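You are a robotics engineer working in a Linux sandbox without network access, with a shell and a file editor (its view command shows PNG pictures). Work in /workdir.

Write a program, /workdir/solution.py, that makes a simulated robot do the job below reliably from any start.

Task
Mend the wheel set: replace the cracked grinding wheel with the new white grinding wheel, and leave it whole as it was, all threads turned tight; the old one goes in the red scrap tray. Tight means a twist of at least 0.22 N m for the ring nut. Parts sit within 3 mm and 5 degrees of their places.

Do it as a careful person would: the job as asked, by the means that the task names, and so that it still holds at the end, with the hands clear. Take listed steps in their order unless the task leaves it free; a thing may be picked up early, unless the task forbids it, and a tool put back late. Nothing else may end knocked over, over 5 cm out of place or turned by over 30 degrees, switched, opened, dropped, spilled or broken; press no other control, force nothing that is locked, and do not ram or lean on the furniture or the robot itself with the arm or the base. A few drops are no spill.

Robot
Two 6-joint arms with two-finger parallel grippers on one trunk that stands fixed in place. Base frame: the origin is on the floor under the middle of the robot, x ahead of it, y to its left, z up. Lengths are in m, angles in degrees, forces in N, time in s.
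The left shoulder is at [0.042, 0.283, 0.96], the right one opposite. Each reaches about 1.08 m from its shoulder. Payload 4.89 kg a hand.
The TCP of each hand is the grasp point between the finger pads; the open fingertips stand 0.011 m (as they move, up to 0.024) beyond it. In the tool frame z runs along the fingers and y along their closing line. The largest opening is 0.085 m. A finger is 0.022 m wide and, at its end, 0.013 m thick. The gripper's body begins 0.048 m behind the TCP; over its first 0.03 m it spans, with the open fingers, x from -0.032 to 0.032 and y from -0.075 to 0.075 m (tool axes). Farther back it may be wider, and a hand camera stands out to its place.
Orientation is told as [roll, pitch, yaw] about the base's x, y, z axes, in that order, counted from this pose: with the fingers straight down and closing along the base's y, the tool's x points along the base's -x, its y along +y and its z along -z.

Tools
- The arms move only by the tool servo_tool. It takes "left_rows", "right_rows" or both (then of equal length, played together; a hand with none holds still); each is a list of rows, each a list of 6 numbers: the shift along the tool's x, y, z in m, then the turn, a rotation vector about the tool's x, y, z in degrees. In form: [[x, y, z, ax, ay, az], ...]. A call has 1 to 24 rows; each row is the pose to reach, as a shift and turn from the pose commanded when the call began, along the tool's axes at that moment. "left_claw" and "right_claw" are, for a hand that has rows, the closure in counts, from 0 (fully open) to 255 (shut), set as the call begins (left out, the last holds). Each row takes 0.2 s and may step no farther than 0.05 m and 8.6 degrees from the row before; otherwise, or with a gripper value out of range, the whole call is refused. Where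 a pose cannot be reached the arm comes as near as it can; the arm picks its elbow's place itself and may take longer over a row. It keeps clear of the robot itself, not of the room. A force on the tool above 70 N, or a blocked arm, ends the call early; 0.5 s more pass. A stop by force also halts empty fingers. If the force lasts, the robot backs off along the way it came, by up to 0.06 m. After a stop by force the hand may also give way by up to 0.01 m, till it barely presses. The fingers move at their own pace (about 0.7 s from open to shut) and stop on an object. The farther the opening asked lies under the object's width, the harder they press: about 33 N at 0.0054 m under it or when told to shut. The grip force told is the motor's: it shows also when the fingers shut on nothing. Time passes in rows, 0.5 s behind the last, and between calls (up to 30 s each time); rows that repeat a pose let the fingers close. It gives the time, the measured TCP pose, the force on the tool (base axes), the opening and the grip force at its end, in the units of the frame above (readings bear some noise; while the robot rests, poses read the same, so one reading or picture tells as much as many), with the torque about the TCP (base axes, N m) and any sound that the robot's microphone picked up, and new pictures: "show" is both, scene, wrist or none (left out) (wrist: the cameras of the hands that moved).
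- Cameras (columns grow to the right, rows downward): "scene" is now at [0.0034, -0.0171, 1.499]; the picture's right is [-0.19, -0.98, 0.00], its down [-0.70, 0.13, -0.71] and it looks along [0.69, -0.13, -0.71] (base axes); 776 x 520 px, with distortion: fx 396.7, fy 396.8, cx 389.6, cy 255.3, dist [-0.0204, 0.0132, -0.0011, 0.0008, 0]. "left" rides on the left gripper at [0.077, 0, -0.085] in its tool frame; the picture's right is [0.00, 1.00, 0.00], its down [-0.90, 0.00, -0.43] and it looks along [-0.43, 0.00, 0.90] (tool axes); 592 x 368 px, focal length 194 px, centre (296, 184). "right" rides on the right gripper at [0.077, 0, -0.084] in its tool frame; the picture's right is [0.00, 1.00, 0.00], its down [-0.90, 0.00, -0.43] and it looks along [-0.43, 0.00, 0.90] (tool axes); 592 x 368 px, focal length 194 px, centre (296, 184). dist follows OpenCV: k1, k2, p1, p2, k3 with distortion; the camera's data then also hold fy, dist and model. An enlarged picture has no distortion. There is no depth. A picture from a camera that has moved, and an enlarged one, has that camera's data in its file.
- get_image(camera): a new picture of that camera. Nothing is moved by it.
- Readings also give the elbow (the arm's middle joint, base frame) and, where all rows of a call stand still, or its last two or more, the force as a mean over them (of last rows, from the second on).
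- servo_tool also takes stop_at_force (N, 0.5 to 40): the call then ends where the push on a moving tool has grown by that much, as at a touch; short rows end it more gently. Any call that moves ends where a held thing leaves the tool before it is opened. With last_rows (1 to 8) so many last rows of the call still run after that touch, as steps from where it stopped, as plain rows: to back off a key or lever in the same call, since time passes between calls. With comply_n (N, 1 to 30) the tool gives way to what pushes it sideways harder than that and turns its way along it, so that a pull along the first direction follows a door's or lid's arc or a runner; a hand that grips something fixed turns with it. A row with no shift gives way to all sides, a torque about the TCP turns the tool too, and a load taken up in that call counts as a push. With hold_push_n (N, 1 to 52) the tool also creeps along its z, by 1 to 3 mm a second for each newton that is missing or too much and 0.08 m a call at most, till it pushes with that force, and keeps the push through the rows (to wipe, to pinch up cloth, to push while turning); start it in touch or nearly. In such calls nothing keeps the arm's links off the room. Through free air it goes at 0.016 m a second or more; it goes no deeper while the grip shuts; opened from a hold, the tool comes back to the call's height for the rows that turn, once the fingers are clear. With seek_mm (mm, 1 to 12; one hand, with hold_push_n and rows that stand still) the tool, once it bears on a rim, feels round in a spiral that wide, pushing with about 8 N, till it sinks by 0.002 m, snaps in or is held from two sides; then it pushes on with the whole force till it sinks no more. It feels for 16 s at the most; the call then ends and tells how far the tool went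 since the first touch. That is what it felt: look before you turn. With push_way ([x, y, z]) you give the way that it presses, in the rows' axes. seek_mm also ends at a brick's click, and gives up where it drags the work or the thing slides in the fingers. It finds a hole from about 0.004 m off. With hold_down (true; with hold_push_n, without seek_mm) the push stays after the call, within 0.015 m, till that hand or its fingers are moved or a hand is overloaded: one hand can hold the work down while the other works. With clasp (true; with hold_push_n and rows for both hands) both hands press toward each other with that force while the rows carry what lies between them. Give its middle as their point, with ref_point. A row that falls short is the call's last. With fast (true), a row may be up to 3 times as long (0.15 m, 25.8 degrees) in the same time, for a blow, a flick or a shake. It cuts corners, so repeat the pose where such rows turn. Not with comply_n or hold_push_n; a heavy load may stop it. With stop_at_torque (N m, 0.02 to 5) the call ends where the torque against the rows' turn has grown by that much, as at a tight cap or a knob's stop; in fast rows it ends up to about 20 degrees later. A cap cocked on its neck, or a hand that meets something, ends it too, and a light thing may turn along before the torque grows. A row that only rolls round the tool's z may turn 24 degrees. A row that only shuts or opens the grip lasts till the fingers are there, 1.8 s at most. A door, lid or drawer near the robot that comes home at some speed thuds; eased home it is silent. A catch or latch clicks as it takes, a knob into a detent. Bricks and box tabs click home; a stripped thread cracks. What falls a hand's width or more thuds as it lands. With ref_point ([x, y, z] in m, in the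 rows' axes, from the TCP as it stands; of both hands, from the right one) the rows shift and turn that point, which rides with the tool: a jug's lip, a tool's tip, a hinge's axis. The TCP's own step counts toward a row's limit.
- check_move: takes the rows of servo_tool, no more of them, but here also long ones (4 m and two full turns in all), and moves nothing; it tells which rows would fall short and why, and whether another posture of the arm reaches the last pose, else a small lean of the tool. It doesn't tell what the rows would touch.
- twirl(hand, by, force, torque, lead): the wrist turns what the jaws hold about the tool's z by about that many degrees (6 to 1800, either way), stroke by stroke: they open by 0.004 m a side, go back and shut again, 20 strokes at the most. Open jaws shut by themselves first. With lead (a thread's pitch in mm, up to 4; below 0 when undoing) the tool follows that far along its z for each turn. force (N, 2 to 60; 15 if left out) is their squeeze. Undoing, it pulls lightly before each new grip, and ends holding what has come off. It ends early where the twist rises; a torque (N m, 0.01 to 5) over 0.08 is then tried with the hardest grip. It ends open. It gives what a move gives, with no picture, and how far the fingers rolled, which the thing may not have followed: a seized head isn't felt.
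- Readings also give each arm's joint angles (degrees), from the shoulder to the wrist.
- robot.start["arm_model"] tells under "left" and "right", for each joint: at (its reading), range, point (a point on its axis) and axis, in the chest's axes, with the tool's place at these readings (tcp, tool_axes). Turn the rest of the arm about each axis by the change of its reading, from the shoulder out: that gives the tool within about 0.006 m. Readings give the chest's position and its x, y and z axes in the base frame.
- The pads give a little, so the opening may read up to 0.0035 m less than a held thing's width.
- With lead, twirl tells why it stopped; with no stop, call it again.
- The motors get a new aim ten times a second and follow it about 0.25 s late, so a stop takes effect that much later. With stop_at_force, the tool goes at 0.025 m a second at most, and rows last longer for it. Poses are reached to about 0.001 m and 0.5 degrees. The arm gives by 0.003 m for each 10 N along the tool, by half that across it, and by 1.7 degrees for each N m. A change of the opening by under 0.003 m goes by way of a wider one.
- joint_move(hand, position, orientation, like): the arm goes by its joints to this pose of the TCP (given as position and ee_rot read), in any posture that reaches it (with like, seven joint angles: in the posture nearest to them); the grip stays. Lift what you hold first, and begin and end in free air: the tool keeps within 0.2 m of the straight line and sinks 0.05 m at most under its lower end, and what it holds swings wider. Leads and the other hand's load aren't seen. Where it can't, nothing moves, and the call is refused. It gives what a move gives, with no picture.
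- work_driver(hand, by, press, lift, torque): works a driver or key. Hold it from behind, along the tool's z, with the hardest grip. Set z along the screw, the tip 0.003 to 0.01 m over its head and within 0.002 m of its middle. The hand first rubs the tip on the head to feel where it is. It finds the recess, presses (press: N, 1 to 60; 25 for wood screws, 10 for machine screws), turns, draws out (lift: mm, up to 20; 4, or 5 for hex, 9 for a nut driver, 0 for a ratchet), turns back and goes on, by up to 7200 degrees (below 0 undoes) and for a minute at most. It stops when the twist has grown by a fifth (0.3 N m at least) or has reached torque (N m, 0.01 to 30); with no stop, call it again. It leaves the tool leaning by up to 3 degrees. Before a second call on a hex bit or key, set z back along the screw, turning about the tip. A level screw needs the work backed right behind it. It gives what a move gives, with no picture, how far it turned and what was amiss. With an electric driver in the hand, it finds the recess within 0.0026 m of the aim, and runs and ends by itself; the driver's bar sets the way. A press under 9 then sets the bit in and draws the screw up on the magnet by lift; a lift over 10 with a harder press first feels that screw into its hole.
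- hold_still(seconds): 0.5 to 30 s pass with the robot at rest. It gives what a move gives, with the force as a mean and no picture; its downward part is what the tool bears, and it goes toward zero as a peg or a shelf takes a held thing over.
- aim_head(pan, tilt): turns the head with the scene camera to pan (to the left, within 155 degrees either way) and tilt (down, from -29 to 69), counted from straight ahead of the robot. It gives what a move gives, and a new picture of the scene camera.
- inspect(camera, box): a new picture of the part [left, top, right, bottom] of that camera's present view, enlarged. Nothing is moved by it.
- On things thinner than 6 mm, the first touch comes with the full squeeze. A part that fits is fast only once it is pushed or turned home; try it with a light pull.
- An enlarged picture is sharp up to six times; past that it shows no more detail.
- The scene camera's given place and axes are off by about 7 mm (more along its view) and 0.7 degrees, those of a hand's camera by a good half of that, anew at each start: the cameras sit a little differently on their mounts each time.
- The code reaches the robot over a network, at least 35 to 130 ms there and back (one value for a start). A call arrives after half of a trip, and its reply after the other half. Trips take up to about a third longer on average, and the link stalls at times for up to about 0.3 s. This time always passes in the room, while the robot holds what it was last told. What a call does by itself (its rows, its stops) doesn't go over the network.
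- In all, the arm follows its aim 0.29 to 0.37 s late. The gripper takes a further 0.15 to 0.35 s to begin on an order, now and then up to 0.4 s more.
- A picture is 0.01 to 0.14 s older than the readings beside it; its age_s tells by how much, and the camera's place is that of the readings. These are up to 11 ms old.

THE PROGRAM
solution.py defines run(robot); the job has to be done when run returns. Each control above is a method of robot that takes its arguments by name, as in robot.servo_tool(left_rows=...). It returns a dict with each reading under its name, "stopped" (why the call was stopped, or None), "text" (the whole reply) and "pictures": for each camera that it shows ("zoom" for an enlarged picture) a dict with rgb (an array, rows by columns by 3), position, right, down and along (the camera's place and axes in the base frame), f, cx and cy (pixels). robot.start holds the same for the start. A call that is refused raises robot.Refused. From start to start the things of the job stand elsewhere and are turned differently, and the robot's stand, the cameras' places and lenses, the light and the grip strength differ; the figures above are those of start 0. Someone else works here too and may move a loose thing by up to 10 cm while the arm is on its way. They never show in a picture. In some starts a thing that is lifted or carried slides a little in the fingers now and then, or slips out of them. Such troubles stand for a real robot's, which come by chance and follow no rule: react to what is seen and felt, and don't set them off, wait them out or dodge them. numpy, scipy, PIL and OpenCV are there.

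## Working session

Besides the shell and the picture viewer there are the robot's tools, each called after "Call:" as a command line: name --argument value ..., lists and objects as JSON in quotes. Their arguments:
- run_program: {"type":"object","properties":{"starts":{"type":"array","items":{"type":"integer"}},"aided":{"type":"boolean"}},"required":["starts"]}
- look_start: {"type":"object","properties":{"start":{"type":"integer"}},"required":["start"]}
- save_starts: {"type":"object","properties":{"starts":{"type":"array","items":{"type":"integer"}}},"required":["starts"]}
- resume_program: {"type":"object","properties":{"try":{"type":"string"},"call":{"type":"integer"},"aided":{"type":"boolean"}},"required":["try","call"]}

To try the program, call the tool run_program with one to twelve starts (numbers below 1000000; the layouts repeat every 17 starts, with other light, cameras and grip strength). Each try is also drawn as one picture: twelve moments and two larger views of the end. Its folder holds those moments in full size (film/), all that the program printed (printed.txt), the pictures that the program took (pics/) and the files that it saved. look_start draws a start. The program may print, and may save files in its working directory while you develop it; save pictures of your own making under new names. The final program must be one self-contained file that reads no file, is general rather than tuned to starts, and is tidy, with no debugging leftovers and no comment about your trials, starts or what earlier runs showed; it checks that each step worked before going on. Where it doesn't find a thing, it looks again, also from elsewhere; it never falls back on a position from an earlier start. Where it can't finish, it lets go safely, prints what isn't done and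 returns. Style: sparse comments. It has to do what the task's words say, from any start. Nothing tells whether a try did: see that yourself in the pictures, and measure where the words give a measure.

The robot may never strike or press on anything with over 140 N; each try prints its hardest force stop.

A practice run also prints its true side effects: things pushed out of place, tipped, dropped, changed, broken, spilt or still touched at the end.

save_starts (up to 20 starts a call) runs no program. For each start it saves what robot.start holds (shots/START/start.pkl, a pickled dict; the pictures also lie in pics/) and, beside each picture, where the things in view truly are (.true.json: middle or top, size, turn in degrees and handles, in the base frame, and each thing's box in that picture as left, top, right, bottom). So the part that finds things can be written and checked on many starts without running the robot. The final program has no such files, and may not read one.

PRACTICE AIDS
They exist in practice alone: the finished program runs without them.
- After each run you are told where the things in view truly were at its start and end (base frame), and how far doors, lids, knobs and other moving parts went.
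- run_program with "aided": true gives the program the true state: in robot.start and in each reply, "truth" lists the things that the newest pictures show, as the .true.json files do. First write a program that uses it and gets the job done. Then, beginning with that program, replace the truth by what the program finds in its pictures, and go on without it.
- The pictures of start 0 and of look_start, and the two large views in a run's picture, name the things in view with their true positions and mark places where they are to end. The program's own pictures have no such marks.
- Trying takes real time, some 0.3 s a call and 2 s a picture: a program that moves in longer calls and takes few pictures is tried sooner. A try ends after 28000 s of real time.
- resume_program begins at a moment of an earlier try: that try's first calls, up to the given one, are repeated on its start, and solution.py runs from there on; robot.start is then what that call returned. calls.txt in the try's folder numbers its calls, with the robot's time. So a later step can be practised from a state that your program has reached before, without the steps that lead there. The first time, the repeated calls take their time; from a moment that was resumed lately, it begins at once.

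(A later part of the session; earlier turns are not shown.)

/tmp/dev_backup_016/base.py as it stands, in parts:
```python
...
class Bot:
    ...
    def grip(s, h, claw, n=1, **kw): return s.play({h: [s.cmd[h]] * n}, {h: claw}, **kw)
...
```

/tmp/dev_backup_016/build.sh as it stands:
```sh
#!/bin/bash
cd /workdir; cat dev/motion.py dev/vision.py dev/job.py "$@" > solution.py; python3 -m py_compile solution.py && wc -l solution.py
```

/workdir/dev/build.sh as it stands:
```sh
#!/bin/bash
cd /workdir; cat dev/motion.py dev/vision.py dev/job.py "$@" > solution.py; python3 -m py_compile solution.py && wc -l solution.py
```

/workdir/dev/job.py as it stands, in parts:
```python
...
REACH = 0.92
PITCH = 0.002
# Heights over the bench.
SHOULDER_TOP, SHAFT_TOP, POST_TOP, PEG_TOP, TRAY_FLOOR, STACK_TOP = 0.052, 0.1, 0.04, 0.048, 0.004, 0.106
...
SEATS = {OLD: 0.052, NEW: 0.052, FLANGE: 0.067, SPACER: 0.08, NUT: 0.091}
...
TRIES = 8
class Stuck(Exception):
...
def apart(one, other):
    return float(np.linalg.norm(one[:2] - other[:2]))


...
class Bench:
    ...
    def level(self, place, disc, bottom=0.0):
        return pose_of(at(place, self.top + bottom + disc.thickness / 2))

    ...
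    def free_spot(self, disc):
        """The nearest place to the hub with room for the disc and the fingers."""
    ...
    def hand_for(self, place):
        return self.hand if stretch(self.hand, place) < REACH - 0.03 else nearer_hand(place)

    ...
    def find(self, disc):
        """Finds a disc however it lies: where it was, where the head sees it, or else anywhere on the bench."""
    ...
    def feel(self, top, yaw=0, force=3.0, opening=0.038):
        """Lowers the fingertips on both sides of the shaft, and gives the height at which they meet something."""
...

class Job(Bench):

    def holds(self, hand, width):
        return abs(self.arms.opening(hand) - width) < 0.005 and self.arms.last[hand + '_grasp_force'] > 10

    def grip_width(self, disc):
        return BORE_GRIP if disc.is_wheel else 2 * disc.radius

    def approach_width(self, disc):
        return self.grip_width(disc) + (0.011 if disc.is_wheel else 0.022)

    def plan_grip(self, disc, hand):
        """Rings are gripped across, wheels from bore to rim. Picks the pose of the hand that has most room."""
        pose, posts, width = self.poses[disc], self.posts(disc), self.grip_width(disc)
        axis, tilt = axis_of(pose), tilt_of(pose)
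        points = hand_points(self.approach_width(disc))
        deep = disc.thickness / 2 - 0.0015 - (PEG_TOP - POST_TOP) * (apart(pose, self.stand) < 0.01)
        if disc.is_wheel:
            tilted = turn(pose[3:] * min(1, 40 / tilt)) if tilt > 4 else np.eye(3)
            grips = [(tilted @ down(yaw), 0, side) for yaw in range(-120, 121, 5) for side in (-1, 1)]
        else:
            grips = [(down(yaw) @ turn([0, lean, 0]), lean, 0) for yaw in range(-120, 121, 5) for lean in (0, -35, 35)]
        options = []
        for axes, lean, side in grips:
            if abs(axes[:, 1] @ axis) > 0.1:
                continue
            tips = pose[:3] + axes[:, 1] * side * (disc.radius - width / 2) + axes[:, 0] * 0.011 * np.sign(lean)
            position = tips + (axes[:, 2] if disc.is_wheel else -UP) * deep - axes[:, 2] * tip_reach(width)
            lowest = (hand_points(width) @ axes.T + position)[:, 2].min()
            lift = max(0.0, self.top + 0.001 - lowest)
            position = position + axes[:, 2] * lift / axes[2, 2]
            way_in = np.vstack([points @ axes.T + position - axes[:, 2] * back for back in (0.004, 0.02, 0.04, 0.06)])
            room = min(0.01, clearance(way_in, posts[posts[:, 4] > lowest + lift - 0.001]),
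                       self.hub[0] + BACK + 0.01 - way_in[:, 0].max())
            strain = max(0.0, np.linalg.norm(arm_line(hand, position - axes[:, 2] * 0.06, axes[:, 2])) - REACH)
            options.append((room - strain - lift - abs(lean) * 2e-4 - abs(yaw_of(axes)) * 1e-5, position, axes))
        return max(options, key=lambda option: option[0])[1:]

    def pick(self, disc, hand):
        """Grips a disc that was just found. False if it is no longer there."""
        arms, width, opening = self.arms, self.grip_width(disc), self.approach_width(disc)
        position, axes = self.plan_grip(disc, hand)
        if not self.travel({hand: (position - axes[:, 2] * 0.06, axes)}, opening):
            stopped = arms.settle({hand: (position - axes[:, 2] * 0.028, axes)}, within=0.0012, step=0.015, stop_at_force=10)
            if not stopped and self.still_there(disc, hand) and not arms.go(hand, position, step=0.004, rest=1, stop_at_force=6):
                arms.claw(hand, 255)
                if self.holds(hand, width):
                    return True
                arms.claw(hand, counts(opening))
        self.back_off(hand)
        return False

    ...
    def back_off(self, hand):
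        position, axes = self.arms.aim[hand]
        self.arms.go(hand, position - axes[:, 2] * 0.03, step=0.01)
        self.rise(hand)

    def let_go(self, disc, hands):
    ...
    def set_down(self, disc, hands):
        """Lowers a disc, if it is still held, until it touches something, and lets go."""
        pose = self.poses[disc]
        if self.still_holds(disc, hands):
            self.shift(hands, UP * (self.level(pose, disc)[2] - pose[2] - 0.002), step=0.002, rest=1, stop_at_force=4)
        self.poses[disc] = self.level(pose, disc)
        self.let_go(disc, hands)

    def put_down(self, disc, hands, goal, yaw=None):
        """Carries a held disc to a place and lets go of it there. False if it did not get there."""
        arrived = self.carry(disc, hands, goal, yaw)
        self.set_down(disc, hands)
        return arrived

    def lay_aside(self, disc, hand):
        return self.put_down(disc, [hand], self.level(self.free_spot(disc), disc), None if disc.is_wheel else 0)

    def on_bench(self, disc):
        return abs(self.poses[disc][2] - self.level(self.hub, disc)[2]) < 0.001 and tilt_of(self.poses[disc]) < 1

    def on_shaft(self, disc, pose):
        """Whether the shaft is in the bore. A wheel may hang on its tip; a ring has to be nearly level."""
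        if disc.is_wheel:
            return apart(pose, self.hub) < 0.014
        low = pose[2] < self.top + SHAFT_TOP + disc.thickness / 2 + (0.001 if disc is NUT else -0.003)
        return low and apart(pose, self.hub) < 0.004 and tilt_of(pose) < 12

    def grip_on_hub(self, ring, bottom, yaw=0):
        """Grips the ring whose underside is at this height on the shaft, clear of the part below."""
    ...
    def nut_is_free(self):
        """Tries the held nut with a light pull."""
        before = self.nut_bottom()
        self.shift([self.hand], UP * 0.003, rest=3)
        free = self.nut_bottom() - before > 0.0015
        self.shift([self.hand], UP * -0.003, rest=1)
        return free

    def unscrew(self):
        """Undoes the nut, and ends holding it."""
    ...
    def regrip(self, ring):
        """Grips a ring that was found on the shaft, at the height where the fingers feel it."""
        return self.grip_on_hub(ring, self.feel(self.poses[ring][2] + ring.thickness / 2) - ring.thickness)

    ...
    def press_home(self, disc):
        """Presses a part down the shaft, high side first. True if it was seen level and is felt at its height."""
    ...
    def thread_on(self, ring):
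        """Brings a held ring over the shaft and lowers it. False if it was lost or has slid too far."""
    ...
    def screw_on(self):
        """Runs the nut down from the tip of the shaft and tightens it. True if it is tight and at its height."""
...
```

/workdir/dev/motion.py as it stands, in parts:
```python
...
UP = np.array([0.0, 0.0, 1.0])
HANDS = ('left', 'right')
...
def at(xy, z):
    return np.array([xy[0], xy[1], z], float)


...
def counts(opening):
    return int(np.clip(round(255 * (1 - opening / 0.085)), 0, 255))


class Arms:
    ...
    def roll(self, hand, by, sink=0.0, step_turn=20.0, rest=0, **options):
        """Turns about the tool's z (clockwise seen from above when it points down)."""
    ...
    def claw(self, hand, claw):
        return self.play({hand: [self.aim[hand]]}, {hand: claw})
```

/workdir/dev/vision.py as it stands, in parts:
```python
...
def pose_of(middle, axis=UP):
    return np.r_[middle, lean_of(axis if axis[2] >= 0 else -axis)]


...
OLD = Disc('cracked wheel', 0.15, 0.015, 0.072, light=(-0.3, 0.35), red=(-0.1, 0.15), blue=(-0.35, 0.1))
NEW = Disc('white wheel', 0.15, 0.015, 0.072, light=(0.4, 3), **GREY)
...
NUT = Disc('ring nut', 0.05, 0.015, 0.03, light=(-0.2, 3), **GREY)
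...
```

```bash
cd /workdir && sed -n 420,1000p dev/job.py; cat dev/harness.py; cat dev/tr.sh dev/show.py
```

```text
            arms.claw(hands[0], counts(self.grip_width(disc) + (0.011 if disc.is_wheel else 0.016)))
            self.back_off(hands[0])
        else:
            wide = {hand: (arms.pose(hand)[0] + [0, 0.012 * SIDE[hand], 0], arms.aim[hand][1]) for hand in hands}
            if arms.move(wide, step=0.003):
                arms.move(wide, step=0.003)
            self.rise(*hands)

    def shift(self, hands, by, **options):
        return self.arms.move({hand: (self.arms.aim[hand][0] + by, self.arms.aim[hand][1]) for hand in hands}, **options)

    def set_down(self, disc, hands):
        """Lowers a disc, if it is still held, until it touches something, and lets go."""
        pose = self.poses[disc]
        if self.still_holds(disc, hands):
            self.shift(hands, UP * (self.level(pose, disc)[2] - pose[2] - 0.002), step=0.002, rest=1, stop_at_force=4)
        self.poses[disc] = self.level(pose, disc)
        self.let_go(disc, hands)

    def put_down(self, disc, hands, goal, yaw=None):
        """Carries a held disc to a place and lets go of it there. False if it did not get there."""
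        arrived = self.carry(disc, hands, goal, yaw)
        self.set_down(disc, hands)
        return arrived

    def lay_aside(self, disc, hand):
        return self.put_down(disc, [hand], self.level(self.free_spot(disc), disc), None if disc.is_wheel else 0)

    def on_bench(self, disc):
        return abs(self.poses[disc][2] - self.level(self.hub, disc)[2]) < 0.001 and tilt_of(self.poses[disc]) < 1

    def on_shaft(self, disc, pose):
        """Whether the shaft is in the bore. A wheel may hang on its tip; a ring has to be nearly level."""
        if disc.is_wheel:
            return apart(pose, self.hub) < 0.014
        low = pose[2] < self.top + SHAFT_TOP + disc.thickness / 2 + (0.001 if disc is NUT else -0.003)
        return low and apart(pose, self.hub) < 0.004 and tilt_of(pose) < 12

    def grip_on_hub(self, ring, bottom, yaw=0):
        """Grips the ring whose underside is at this height on the shaft, clear of the part below."""
        arms, hand, width = self.arms, self.hand, 2 * ring.radius
        goal = at(self.hub, bottom + 0.0018 + tip_reach(width)), down(yaw)
        self.poses[ring] = pose_of(at(self.hub, bottom + ring.thickness / 2))
        if np.linalg.norm(arms.aim[hand][0] - goal[0]) < 0.01 and arms.opening(hand) > width + 0.008:
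            stopped = arms.roll(hand, yaw_of(arms.aim[hand][1]) - yaw) or arms.settle({hand: goal}, step=0.01)
        else:
            stopped = self.travel({hand: goal}, width + 0.018)
        if not stopped:
            arms.claw(hand, 255)
            if self.holds(hand, width):
                return True
        self.let_go(ring, [hand])
        return False

    def nut_bottom(self):
        return self.arms.pose(self.hand)[0][2] - tip_reach(2 * NUT.radius) - 0.0018

    def nut_is_free(self):
        """Tries the held nut with a light pull."""
        before = self.nut_bottom()
        self.shift([self.hand], UP * 0.003, rest=3)
        free = self.nut_bottom() - before > 0.0015
        self.shift([self.hand], UP * -0.003, rest=1)
        return free

    def unscrew(self):
        """Undoes the nut, and ends holding it."""
        arms, hand, bottom, rise = self.arms, self.hand, self.top + SEATS[NUT], PITCH * 240 / 360
        for stroke in range(14):
            if self.grip_on_hub(NUT, bottom, -120):
                arms.roll(hand, -240, -rise, rest=2)
                bottom = min(bottom + rise, self.top + SHAFT_TOP - 0.001)
                if stroke >= 4 and self.nut_is_free():
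                    self.poses[NUT] = pose_of(at(self.hub, bottom + NUT.thickness / 2))
                    return True
                arms.claw(hand, counts(0.064))
            elif not self.on_shaft(NUT, self.find(NUT)):
                return False
            else:
                bottom = self.feel(bottom + NUT.thickness) - NUT.thickness
        raise Stuck('the ring nut does not come off')

    def regrip(self, ring):
        """Grips a ring that was found on the shaft, at the height where the fingers feel it."""
        return self.grip_on_hub(ring, self.feel(self.poses[ring][2] + ring.thickness / 2) - ring.thickness)

    def take_off(self, ring):
        hand = self.hand
        held = self.unscrew() if ring is NUT else self.grip_on_hub(ring, self.top + SEATS[ring])
        for _ in range(TRIES):
            if held:
                self.lay_aside(ring, hand)
            pose = self.find(ring)
            if self.on_bench(ring) and apart(pose, self.free_spot(ring)) < 0.03:
                return
            hand = self.hand_for(pose)
            held = self.regrip(ring) if self.on_shaft(ring, pose) else self.pick(ring, hand)
        raise Stuck(f'the {ring.name} could not be laid aside')

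    def balance(self):
        """Turns and shifts the clasping hands until all four fingers bear alike; on two, a wheel would swing."""
        arms = self.arms
        for _ in range(8):
            excess = np.mean([arms.force(hand)[1] * SIDE[hand] for hand in HANDS]) - CLASP_FORCE
            twists = {hand: arms.last[hand + '_wrist_torque'][2] for hand in HANDS}
            if not self.still_holds(NEW, HANDS) or abs(excess) < 4 and max(map(abs, twists.values())) < 0.25:
                break
            arms.move({hand: (position + [0, SIDE[hand] * excess * 0.0003, 0], turn(UP * 1.7 * twists[hand]) @ axes)
                       for hand, (position, axes) in arms.aim.items()}, rest=3)
        return self.still_holds(NEW, HANDS)

    def clasp(self, wheel):
        """Takes a level wheel between both hands. False if it is no longer there."""
        arms, pose = self.arms, self.poses[wheel]
        above, beside = (clasp_poses(pose[:3] + UP * height, wheel.radius + 0.008) for height in (0.03, 0))
        if not self.travel(above, CLASP_OPENING) and self.still_there(wheel, self.hand):
            if not arms.settle(beside, within=0.001, step=0.005, stop_at_force=8):
                arms.move(clasp_poses(pose[:3], wheel.radius - 0.01), step=0.003, rest=3)
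                if self.balance() and not self.shift(HANDS, UP * 0.004, rest=3) and self.balance():
                    self.poses[wheel] = pose_of(pose[:3] + UP * 0.004)
                    return True
                self.let_go(wheel, HANDS)
        self.rise(*HANDS)
        return False

    def align(self, wheel):
        """Looks at the clasped wheel and brings it level over the shaft."""
        for attempt in range(5):
            if not self.balance():
                return False
            view, guess = self.look(self.hand), self.poses[wheel]
            pose, score = search(wheel, [view], guess[:3] - [0.02, 0.02, 0.04], guess[:3] + [0.02, 0.02, 0.01], lean=15)
            if score < 0.35:
                return False
            pose = self.poses[wheel] = refine(wheel, [view], pose)
            if apart(pose, self.hub) < 0.001 and tilt_of(pose) < 1.5 or attempt == 4:
                return True
            goal, swing = at(self.hub, max(pose[2], guess[2])), turn(-pose[3:] * (tilt_of(pose) > 1.5))
            aims = {hand: (goal + swing @ (position - pose[:3]), swing @ axes)
                    for hand, (position, axes) in self.arms.aim.items()}
            if self.arms.move(aims, step=0.004, rest=3):
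                return False
            self.poses[wheel] = pose_of(goal)

    def in_tray(self, pose):
        tray = self.poses[TRAY]
        inside = np.abs(turn(-tray[3:]) @ (pose[:3] - tray[:3]))[:2] < TRAY.half - OLD.radius + 0.003
        return inside.all() and tilt_of(pose) < 5 and pose[2] < self.top + TRAY_FLOOR + OLD.thickness

    def scrap_wheel(self):
        for _ in range(TRIES):
            tray, pose = self.find_tray(), self.find(OLD)
            if self.in_tray(pose):
                return
            if self.on_shaft(OLD, pose):
                if tilt_of(pose) > 3:
                    self.press_home(OLD)
                elif self.clasp(OLD):
                    self.put_down(OLD, HANDS, self.level(self.free_spot(OLD), OLD))
            else:
                hand = nearer_hand(pose, tray)
                if self.pick(OLD, hand):
                    self.put_down(OLD, [hand], self.level(tray, OLD, TRAY_FLOOR))
        raise Stuck('the cracked wheel is not in the tray')

    def press_home(self, disc):
        """Presses a part down the shaft, high side first. True if it was seen level and is felt at its height."""
        pose, seat, axis = self.poses[disc], self.seat(disc), axis_of(self.poses[disc])
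        top = seat[2] + disc.thickness / 2
        if tilt_of(pose) < 4 and abs(pose[2] - seat[2]) < 0.002:
            if abs(self.feel(top, 0, 8) - top) < 0.0015:
                self.poses[disc] = seat
                return True
        yaw = np.degrees(np.arctan2(axis[1], axis[0])) % 180 - 90
        self.feel(top, yaw, 20, 0.06 if disc.is_wheel else 0.034)
        return False

    def mount_wheel(self):
        seat = self.seat(NEW)
        for _ in range(TRIES + 2):
            pose = self.find(NEW)
            if self.on_shaft(NEW, pose):
                if self.press_home(NEW):
                    return
            elif self.on_bench(NEW) and apart(pose, self.free_spot(NEW)) < 0.02:
                if not self.clasp(NEW):
                    continue
                if self.carry(NEW, HANDS, seat) and self.align(NEW):
                    self.shift(HANDS, UP * (seat[2] - self.poses[NEW][2]), step=0.003, rest=1, stop_at_force=12)
                    self.poses[NEW] = seat
                    self.let_go(NEW, HANDS)
                else:
                    self.set_down(NEW, HANDS)
            else:
                hand = nearer_hand(pose, self.free_spot(NEW))
                if self.pick(NEW, hand):
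                    self.lay_aside(NEW, hand)
        raise Stuck('the white wheel is not on the hub')

    def in_hand(self, ring):
        """Where a held ring should be, and where the camera shows it. It can slide and swivel between the pads."""
        view, (position, axes) = self.look(self.hand), self.arms.pose(self.hand)
        held = pose_of(position + axes[:, 2] * (tip_reach(2 * ring.radius) + 0.0015 - ring.thickness / 2), -axes[:, 2])
        seen = fit_edges(ring, [view], lambda values: held + np.r_[values[:3], 0, values[3], 0], [0.005, 0.002, 0.005, 5])
        return held, np.r_[seen[0], held[1], seen[2:]] if support(ring, [view], seen) > 0.45 else held

    def thread_on(self, ring):
        """Brings a held ring over the shaft and lowers it. False if it was lost or has slid too far."""
        arms, hand = self.arms, self.hand
        seat = self.seat(ring) + np.r_[UP * 0.007 * (ring is NUT), 0, 0, 0]
        if not self.carry(ring, [hand], seat, 0):
            self.set_down(ring, [hand])
            return False
        held, pose = self.in_hand(ring)
        if tilt_of(pose) > 10 or apart(pose, held) > 0.007:
            self.shift([hand], UP * 0.012)
            self.poses[ring] = pose_of(held[:3] + UP * 0.012)
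            self.lay_aside(ring, hand)
            return False
        height = max(pose[2], self.top + SHAFT_TOP + 0.006 + ring.thickness / 2)
        arms.settle({hand: (arms.pose(hand)[0] + at(self.hub, height) - pose[:3], down())}, step=0.004)
        self.shift([hand], UP * (seat[2] - height - 0.002), step=0.003, rest=1, stop_at_force=4 if ring is NUT else 10)
        self.poses[ring] = seat
        if ring is NUT:
            arms.claw(hand, counts(0.066))
        else:
            self.let_go(ring, [hand])
        return True

    def mount_ring(self, ring):
        for _ in range(TRIES + 2):
            pose = self.find(ring)
            hand = self.hand_for(pose)
            if self.on_shaft(ring, pose):
                if self.screw_on() if ring is NUT else self.press_home(ring):
                    return
                if ring is NUT and self.regrip(ring) and self.nut_is_free():
                    self.lay_aside(ring, self.hand)
            elif self.pick(ring, hand):
                straight = tilt_of(pose) < 6 and self.arms.aim[hand][1][2, 2] < -0.99
                if not straight or hand != self.hand:
                    self.lay_aside(ring, hand)
                elif self.thread_on(ring) and ring is NUT and self.screw_on():
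                    return
        raise Stuck(f'the {ring.name} is not in its place')

    def twist(self):
        readings = [self.arms.call('hold_still', seconds=0.5)[self.hand + '_wrist_torque'][2] for _ in range(4)]
        return float(np.mean(readings))

    def screw_on(self):
        """Runs the nut down from the tip of the shaft and tightens it. True if it is tight and at its height."""
        arms, hand = self.arms, self.hand
        home, bottom, caught = self.top + SEATS[NUT], self.top + SHAFT_TOP - 0.002, False
        for stroke in range(11):
            if not self.grip_on_hub(NUT, bottom, 120):
                break
            if not caught:
                self.shift([hand], UP * -0.001)
            snug = arms.roll(hand, 240, PITCH * 240 / 360, step_turn=12, rest=2, stop_at_torque=0.15)
            caught = caught or snug or not self.nut_is_free()
            if caught:
                bottom = home if snug else max(home, bottom - PITCH * 240 / 360)
            arms.claw(hand, counts(0.064))
            if snug and self.tighten():
                return True
            if not caught and stroke == 2:
                break
        self.let_go(NUT, [hand])
        return False

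    def tighten(self):
        arms, hand, home = self.arms, self.hand, self.top + SEATS[NUT]
        twist = 0.0
        if self.grip_on_hub(NUT, home, 60):
            idle = self.twist()
            for _ in range(30):
                arms.roll(hand, 3.0, rest=2)
                if arms.last[hand + '_wrist_torque'][2] - idle > 0.24:
                    twist, before = self.twist(), twist
                    if twist > 0.34 or 0.27 < twist < before + 0.01:
                        break
        self.let_go(NUT, [hand])
        top = self.top + STACK_TOP
        return twist > 0.27 and abs(self.feel(top) - top) < 0.0015

    def mend(self):
        steps = [('look the bench over', self.survey)]
        steps += [(f'take off the {ring.name}', partial(self.take_off, ring)) for ring in (NUT, SPACER, FLANGE)]
        steps += [('scrap the cracked wheel', self.scrap_wheel), ('fit the white wheel', self.mount_wheel)]
        steps += [(f'fit the {ring.name}', partial(self.mount_ring, ring)) for ring in (FLANGE, SPACER, NUT)]
        steps += [('check the tray', self.scrap_wheel)]
        for index, (_, step) in enumerate(steps):
            try:
                step()
            except (Stuck, self.arms.robot.Refused) as trouble:
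                print(f'Stopped: {trouble}. Not done:', ', '.join(name for name, _ in steps[index:]) + '.')
                break
        else:
            print('The white wheel is on, the ring nut is tight and the cracked wheel is in the tray.')
        self.rest(*HANDS)


def run(robot):
    Job(robot).mend()


# ---- practice harness (not part of the final program) ----
import pickle, sys, traceback
np.set_printoptions(precision=4, suppress=True, linewidth=220)
_N = {'cracked grinding wheel': OLD, 'white grinding wheel': NEW, 'wheel flange': FLANGE, 'spacer ring': SPACER, 'ring nut': NUT, 'red scrap tray': TRAY}
_LOG = open('trace.txt', 'w'); _T = {}; _SHOTS = []; _D = [0]; _J = []; _C = [0]; _STACK = []; _KEYS = set()
def _p(*a): print('  ' * _D[0] + ' '.join(str(x) for x in a), file=_LOG, flush=True)
def _f(x):
    if isinstance(x, (Disc, Tray)): return x.name
    if isinstance(x, np.ndarray) and x.size <= 6: return str(x.round(4).tolist()) if x.size != 6 else '%s t%.1f' % (x[:3].round(4).tolist(), tilt_of(x))
    if isinstance(x, (float, np.floating)): return '%.4f' % x
    if isinstance(x, (tuple, list)): return '(' + ', '.join(_f(y) for y in x) + ')'
    if isinstance(x, (str, int, bool, np.bool_, type(None))): return str(x)
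    return '.'
def _upd(o):
    for t in o.get('truth', []):
        if 'centre' not in t: continue
        old = _T.get(t['name'])
        if old is not None and (np.linalg.norm(np.array(old['centre']) - t['centre']) > 0.0018 or abs(old['tilt'] - t['tilt']) > 1): _p('   TRUTH', t['name'], t['centre'], t['yaw'], t['tilt'])
        _T[t['name']] = t
def _err(th, pose):
    for n, x in _N.items():
        if x is th and n in _T and pose is not None: return 'err %s tilt %d' % (((pose[:3] - _T[n]['centre']) * 1000).round(1).tolist(), _T[n]['tilt'])
    return ''
_call = Arms.call
def _call2(self, name, **args):
    o = _call(self, name, **args); _C[0] += 1; _upd(o)
    for cam, p in (o.get('pictures') or {}).items():
        p = dict(p); p['jpg'] = cv2.imencode('.png', p.pop('rgb')[..., ::-1])[1]; cam = args.get('camera', cam)
        _SHOTS.append(dict(tag='/'.join(_STACK), cam=cam, pic=p, truth={k: dict(v) for k, v in _T.items()}, seen=[t['name'] for t in o.get('truth', [])], pose={h: self.pose(h) for h in HANDS}, opening={h: self.opening(h) for h in HANDS}, mount=_J[0].mounts[cam].copy(), top=_J[0].top, hub=_J[0].hub, stand=_J[0].stand, poses={k.name: v for k, v in _J[0].poses.items()}))
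        _p('   pic', len(_SHOTS) - 1, cam)
    for k in o:
        if k not in _KEYS and not k.startswith('stopped') and 'reach' not in k: _KEYS.add(k); _C[0] > 1 and _p('   NEWKEY', k, str(o[k])[:80] if k not in ('truth', 'pictures') else '')
    if 'out of reach' in o.get('text', ''): _p('   REACH', [l for l in o['text'].split('\n') if 'out of reach' in l])
    snd = [l for l in o.get('text', '').split('\n') if 'sound' in l or 'hear' in l]
    if o.get('stopped') or snd or _VERBOSE & set(s.split()[0] for s in _STACK[-1:]) and 'left_position' in o:
        hs = [h for h in HANDS if h + '_rows' in args] or [_J[0].hand]
        _p('   c%d t%.0f' % (_C[0], o.get('time_s', 0)), *['%s %s y%.0f F%s Tz%.2f w%.4f' % (h[0], self.pose(h)[0].tolist(), yaw_of(self.pose(h)[1]), self.force(h).round(0).tolist(), o[h + '_wrist_torque'][2], self.opening(h)) for h in hs], (o.get('stopped') or '')[8:75], *snd)
    return o
Arms.call = _call2
_VERBOSE = {'balance', 'carry', 'put_down', 'clasp', 'align', 'thread_on', 'mount_wheel', 'tighten', 'screw_on', 'pick'}
def _wrap(cls, name):
    fn = getattr(cls, name)
    def w(self, *a, **k):
        head = name + ' ' + ' '.join(_f(x) for x in a)
        _p(head); _D[0] += 1; _STACK.append(name + ' ' + ' '.join(x.name for x in a if isinstance(x, Disc)))
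        try: r = fn(self, *a, **k)
        finally: _D[0] -= 1; _STACK.pop()
        extra = _err(a[0], self.poses.get(a[0])) + ' ' + _f(self.poses.get(a[0])) if name in ('find', 'align') else _err(TRAY, r) if name == 'find_tray' else _err(a[0], r[0]) + _err(a[0], r[1]) if name == 'in_hand' else ''
        if r is not None: _p('  =>', name, _f(r), extra)
        if name == 'survey': _p('  hub', self.hub, 'top', self.top, 'hand', self.hand, _err(OLD, self.poses[OLD]), {c: (m * [1e3, 1e3, 1e3, 1, 1, 1]).round(1).tolist() for c, m in self.mounts.items()})
        return r
    setattr(cls, name, w)
for _n in 'survey find find_tray feel free_spot sight_wheel calibrate still_there'.split(): _wrap(Bench, _n)
for _n in 'pick plan_grip carry put_down in_hand regrip balance nut_is_free take_off clasp align scrap_wheel press_home mount_wheel thread_on mount_ring screw_on tighten'.split(): _wrap(Job, _n)
def _wrapf(name):
    fn = globals()[name]
    def w(th, *a, **k):
        r = fn(th, *a, **k); pose = r[0] if isinstance(r, tuple) else r if name != 'support' else None
        _p('   ' + name, th.name, _f(r), _err(th, pose)); return r
    globals()[name] = w
for _n in ('search', 'nudge', 'fit_edges', 'support'): _wrapf(_n)
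def run(robot):
    _upd(robot.start); j = Job(robot); _J.append(j)
    try: j.mend(); _HOOK(j) if '_HOOK' in globals() else None
    except Exception: traceback.print_exc(); _p(traceback.format_exc())
    finally: pickle.dump(_SHOTS, open('shots.pkl', 'wb')); print('calls', _C[0], 'pics', len(_SHOTS), 'time', j.arms.last['time_s'])
#!/bin/bash
# tr.sh run from-regex n [verbose]
f=/workdir/runs/$1/trace.txt
if [ -z "$4" ]; then X="pic [0-9]|fit_edges|plan_grip|free_spot| c[0-9]+ t[0-9]+ .*w0\.[0-9]+ *$"; else X="plan_grip|free_spot"; fi
awk -v r="$2" '$0~r{p=1} p' $f | grep -v -E "$X" | sed 's/the force on the tool changed by as much.*/FORCE/; s/the held thing left.*/LEFT/; s/\.0,/,/g; s/\.0\]/]/g; s/^ *//' | cut -c1-190 | head -${3:-100}
exec(open('/workdir/dev/lib.py').read())
import sys
S=pickle.load(open(f'/workdir/runs/{sys.argv[1]}/shots.pkl','rb')); ims=[]
for i in sys.argv[3:]:
    im=cv2.imdecode(S[int(i)]['pic']['jpg'],1); im=cv2.resize(im,(592,int(im.shape[0]*592/im.shape[1])),interpolation=cv2.INTER_AREA)
    cv2.putText(im,i+' '+S[int(i)]['tag'].split('/')[-1],(4,14),0,0.5,(0,255,255),1); ims.append(im)
tile(ims,int(sys.argv[2]))
```

```bash
cd /workdir && python3 - <<'EOF'
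import re
p='dev/job.py'; s=open(p).read()
s=s.replace("""class Job(Bench):

    def holds(""","""class Job(Bench):
    \"\"\"The handling of the parts. `load` is the disc in the hands, and those hands.\"\"\"

    load = None

    def holds(""")
s=s.replace("""                arms.claw(hand, 255)
                if self.holds(hand, width):
                    return True
                arms.claw(hand, counts(opening))
        self.back_off(hand)
        return False
""","""                if self.grip(disc, hand):
                    return True
                arms.claw(hand, counts(opening))
        self.back_off(hand)
        return False
""")
s=s.replace("""    def plan_grip(self, disc, hand):""","""    def grip(self, disc, hand):
        self.arms.claw(hand, 255)
        self.load = (disc, [hand]) if self.holds(hand, self.grip_width(disc)) else None
        return self.load is not None

    def loosen(self, disc, hand):
        self.load = None
        self.arms.claw(hand, counts(self.grip_width(disc) + (0.011 if disc.is_wheel else 0.015)))

    def plan_grip(self, disc, hand):""")
s=s.replace("""        arms, width, opening = self.arms, self.grip_width(disc), self.approach_width(disc)
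""","""        arms, opening = self.arms, self.approach_width(disc)
""")
s=s.replace("""            arms.claw(hands[0], counts(self.grip_width(disc) + (0.011 if disc.is_wheel else 0.016)))
            self.back_off(hands[0])
        else:
""","""            self.loosen(disc, hands[0])
            self.back_off(hands[0])
        else:
            self.load = None
""")
s=s.replace("""        if not stopped:
            arms.claw(hand, 255)
            if self.holds(hand, width):
                return True
        self.let_go(ring, [hand])
""","""        if not stopped and self.grip(ring, hand):
            return True
        self.let_go(ring, [hand])
""")
s=s.replace("""                    return True
                arms.claw(hand, counts(0.064))
""","""                    return True
                self.loosen(NUT, hand)
""")
s=s.replace("""                    self.poses[wheel] = pose_of(pose[:3] + UP * 0.004)
""","""                    self.poses[wheel], self.load = pose_of(pose[:3] + UP * 0.004), (wheel, HANDS)
""")
s=s.replace("""            arms.claw(hand, counts(0.066))
""","""            self.loosen(ring, hand)
""")
s=s.replace("""            arms.claw(hand, counts(0.064))
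            if snug""","""            self.loosen(NUT, hand)
            if snug""")
s=s.replace("""    def regrip(self, ring):
        \"\"\"Grips a ring that was found on the shaft, at the height where the fingers feel it.\"\"\"
        return self.grip_on_hub(ring, self.feel(self.poses[ring][2] + ring.thickness / 2) - ring.thickness)

    def take_off(self, ring):
        hand = self.hand
        held = self.unscrew() if ring is NUT else self.grip_on_hub(ring, self.top + SEATS[ring])
        for _ in range(TRIES):
            if held:
                self.lay_aside(ring, hand)
            pose = self.find(ring)
            if self.on_bench(ring) and apart(pose, self.free_spot(ring)) < 0.03:
                return
            hand = self.hand_for(pose)
            held = self.regrip(ring) if self.on_shaft(ring, pose) else self.pick(ring, hand)
        raise Stuck(f'the {ring.name} could not be laid aside')
""","""    def feel_bottom(self, ring):
        \"\"\"The height of the underside of a ring that is on the shaft.\"\"\"
        return self.feel(self.poses[ring][2] + ring.thickness / 2) - ring.thickness

    def loose_on_hub(self, ring, bottom):
        return self.unscrew(bottom) if ring is NUT else self.grip_on_hub(ring, bottom)

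    def take_off(self, ring):
        self.loose_on_hub(ring, self.top + SEATS[ring])
        for _ in range(TRIES):
            if self.load:
                self.lay_aside(*self.load)
            pose = self.find(ring)
            if self.on_bench(ring) and apart(pose, self.free_spot(ring)) < 0.03:
                return
            if self.on_shaft(ring, pose):
                self.loose_on_hub(ring, self.feel_bottom(ring))
            else:
                self.pick(ring, self.hand_for(pose))
        raise Stuck(f'the {ring.name} could not be laid aside')
""")
s=s.replace("""    def unscrew(self):
        \"\"\"Undoes the nut, and ends holding it.\"\"\"
        arms, hand, bottom, rise = self.arms, self.hand, self.top + SEATS[NUT], PITCH * 240 / 360
        for stroke in range(14):
            if self.grip_on_hub(NUT, bottom, -120):
                arms.roll(hand, -240, -rise, rest=2)
                bottom = min(bottom + rise, self.top + SHAFT_TOP - 0.001)
                if stroke >= 4 and self.nut_is_free():
                    self.poses[NUT] = pose_of(at(self.hub, bottom + NUT.thickness / 2))
                    return True
                self.loosen(NUT, hand)
            elif not self.on_shaft(NUT, self.find(NUT)):
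                return False
            else:
                bottom = self.feel(bottom + NUT.thickness) - NUT.thickness
        raise Stuck('the ring nut does not come off')
""","""    def unscrew(self, bottom):
        \"\"\"Undoes the nut, whose underside is at this height. True if it ends free in the hand.\"\"\"
        for _ in range(12):
            if not self.grip_on_hub(NUT, bottom, -STROKE / 2):
                return False
            self.arms.roll(self.hand, -STROKE, -LEAD, rest=2)
            bottom = min(bottom + LEAD, self.top + SHAFT_TOP - 0.001)
            self.poses[NUT] = pose_of(at(self.hub, bottom + NUT.thickness / 2))
            if bottom > self.top + SHAFT_TOP - 0.003 and self.nut_is_free():
                return True
            self.loosen(NUT, self.hand)
        raise Stuck('the ring nut does not come off')
""")
s=s.replace("PITCH = 0.002\n","STROKE = 240\nLEAD = 0.002 * STROKE / 360\n")
s=s.replace("""    def lay_aside(self, disc, hand):
        return self.put_down(disc, [hand], self.level(self.free_spot(disc), disc), None if disc.is_wheel else 0)
""","""    def lay_aside(self, disc, hands):
        return self.put_down(disc, hands, self.level(self.free_spot(disc), disc), None if disc.is_wheel else 0)
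""")
s=s.replace("self.put_down(OLD, HANDS, self.level(self.free_spot(OLD), OLD))","self.lay_aside(OLD, HANDS)")
s=s.replace("self.lay_aside(NEW, hand)","self.lay_aside(NEW, [hand])")
s=s.replace("self.lay_aside(ring, hand)","self.lay_aside(ring, [hand])")
s=s.replace("""                if self.screw_on() if ring is NUT else self.press_home(ring):
                    return
                if ring is NUT and self.regrip(ring) and self.nut_is_free():
                    self.lay_aside(ring, self.hand)
""","""                if self.screw_on(self.feel_bottom(NUT)) if ring is NUT else self.press_home(ring):
                    return
                if ring is NUT:
                    self.take_off(NUT, self.feel_bottom(NUT))
""")
s=s.replace("elif self.thread_on(ring) and ring is NUT and self.screw_on():","elif self.thread_on(ring) and ring is NUT and self.screw_on(self.top + SHAFT_TOP - 0.002):")
s=s.replace("""    def take_off(self, ring):
        self.loose_on_hub(ring, self.top + SEATS[ring])
""","""    def take_off(self, ring, bottom=None):
        self.loose_on_hub(ring, self.top + SEATS[ring] if bottom is None else bottom)
""")
s=s.replace("""    def screw_on(self):
        \"\"\"Runs the nut down from the tip of the shaft and tightens it. True if it is tight and at its height.\"\"\"
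        arms, hand = self.arms, self.hand
        home, bottom, caught = self.top + SEATS[NUT], self.top + SHAFT_TOP - 0.002, False
""","""    def screw_on(self, bottom):
        \"\"\"Runs the nut down from this height of its underside and tightens it. True if it is tight and home.\"\"\"
        arms, hand, home, caught = self.arms, self.hand, self.top + SEATS[NUT], False
""")
s=s.replace("grip_on_hub(NUT, bottom, 120)","grip_on_hub(NUT, bottom, STROKE / 2)")
s=s.replace("arms.roll(hand, 240, PITCH * 240 / 360, ","arms.roll(hand, STROKE, LEAD, ")
s=s.replace("bottom - PITCH * 240 / 360","bottom - LEAD")
s=s.replace("""                print(f'Stopped: {trouble}. Not done:', ', '.join(name for name, _ in steps[index:]) + '.')
                break
""","""                print(f'Stopped: {trouble}. Not done:', ', '.join(name for name, _ in steps[index:]) + '.')
                if self.load:
                    self.set_down(*self.load)
                break
""")
open(p,'w').write(s)
h=open('dev/harness.py').read().replace(' regrip ',' unscrew ')
open('dev/harness.py','w').write(h)
EOF
grep -n "PITCH\|regrip\|counts(0" dev/job.py; dev/build.sh dev/harness.py
```

```text
1229 solution.py
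```

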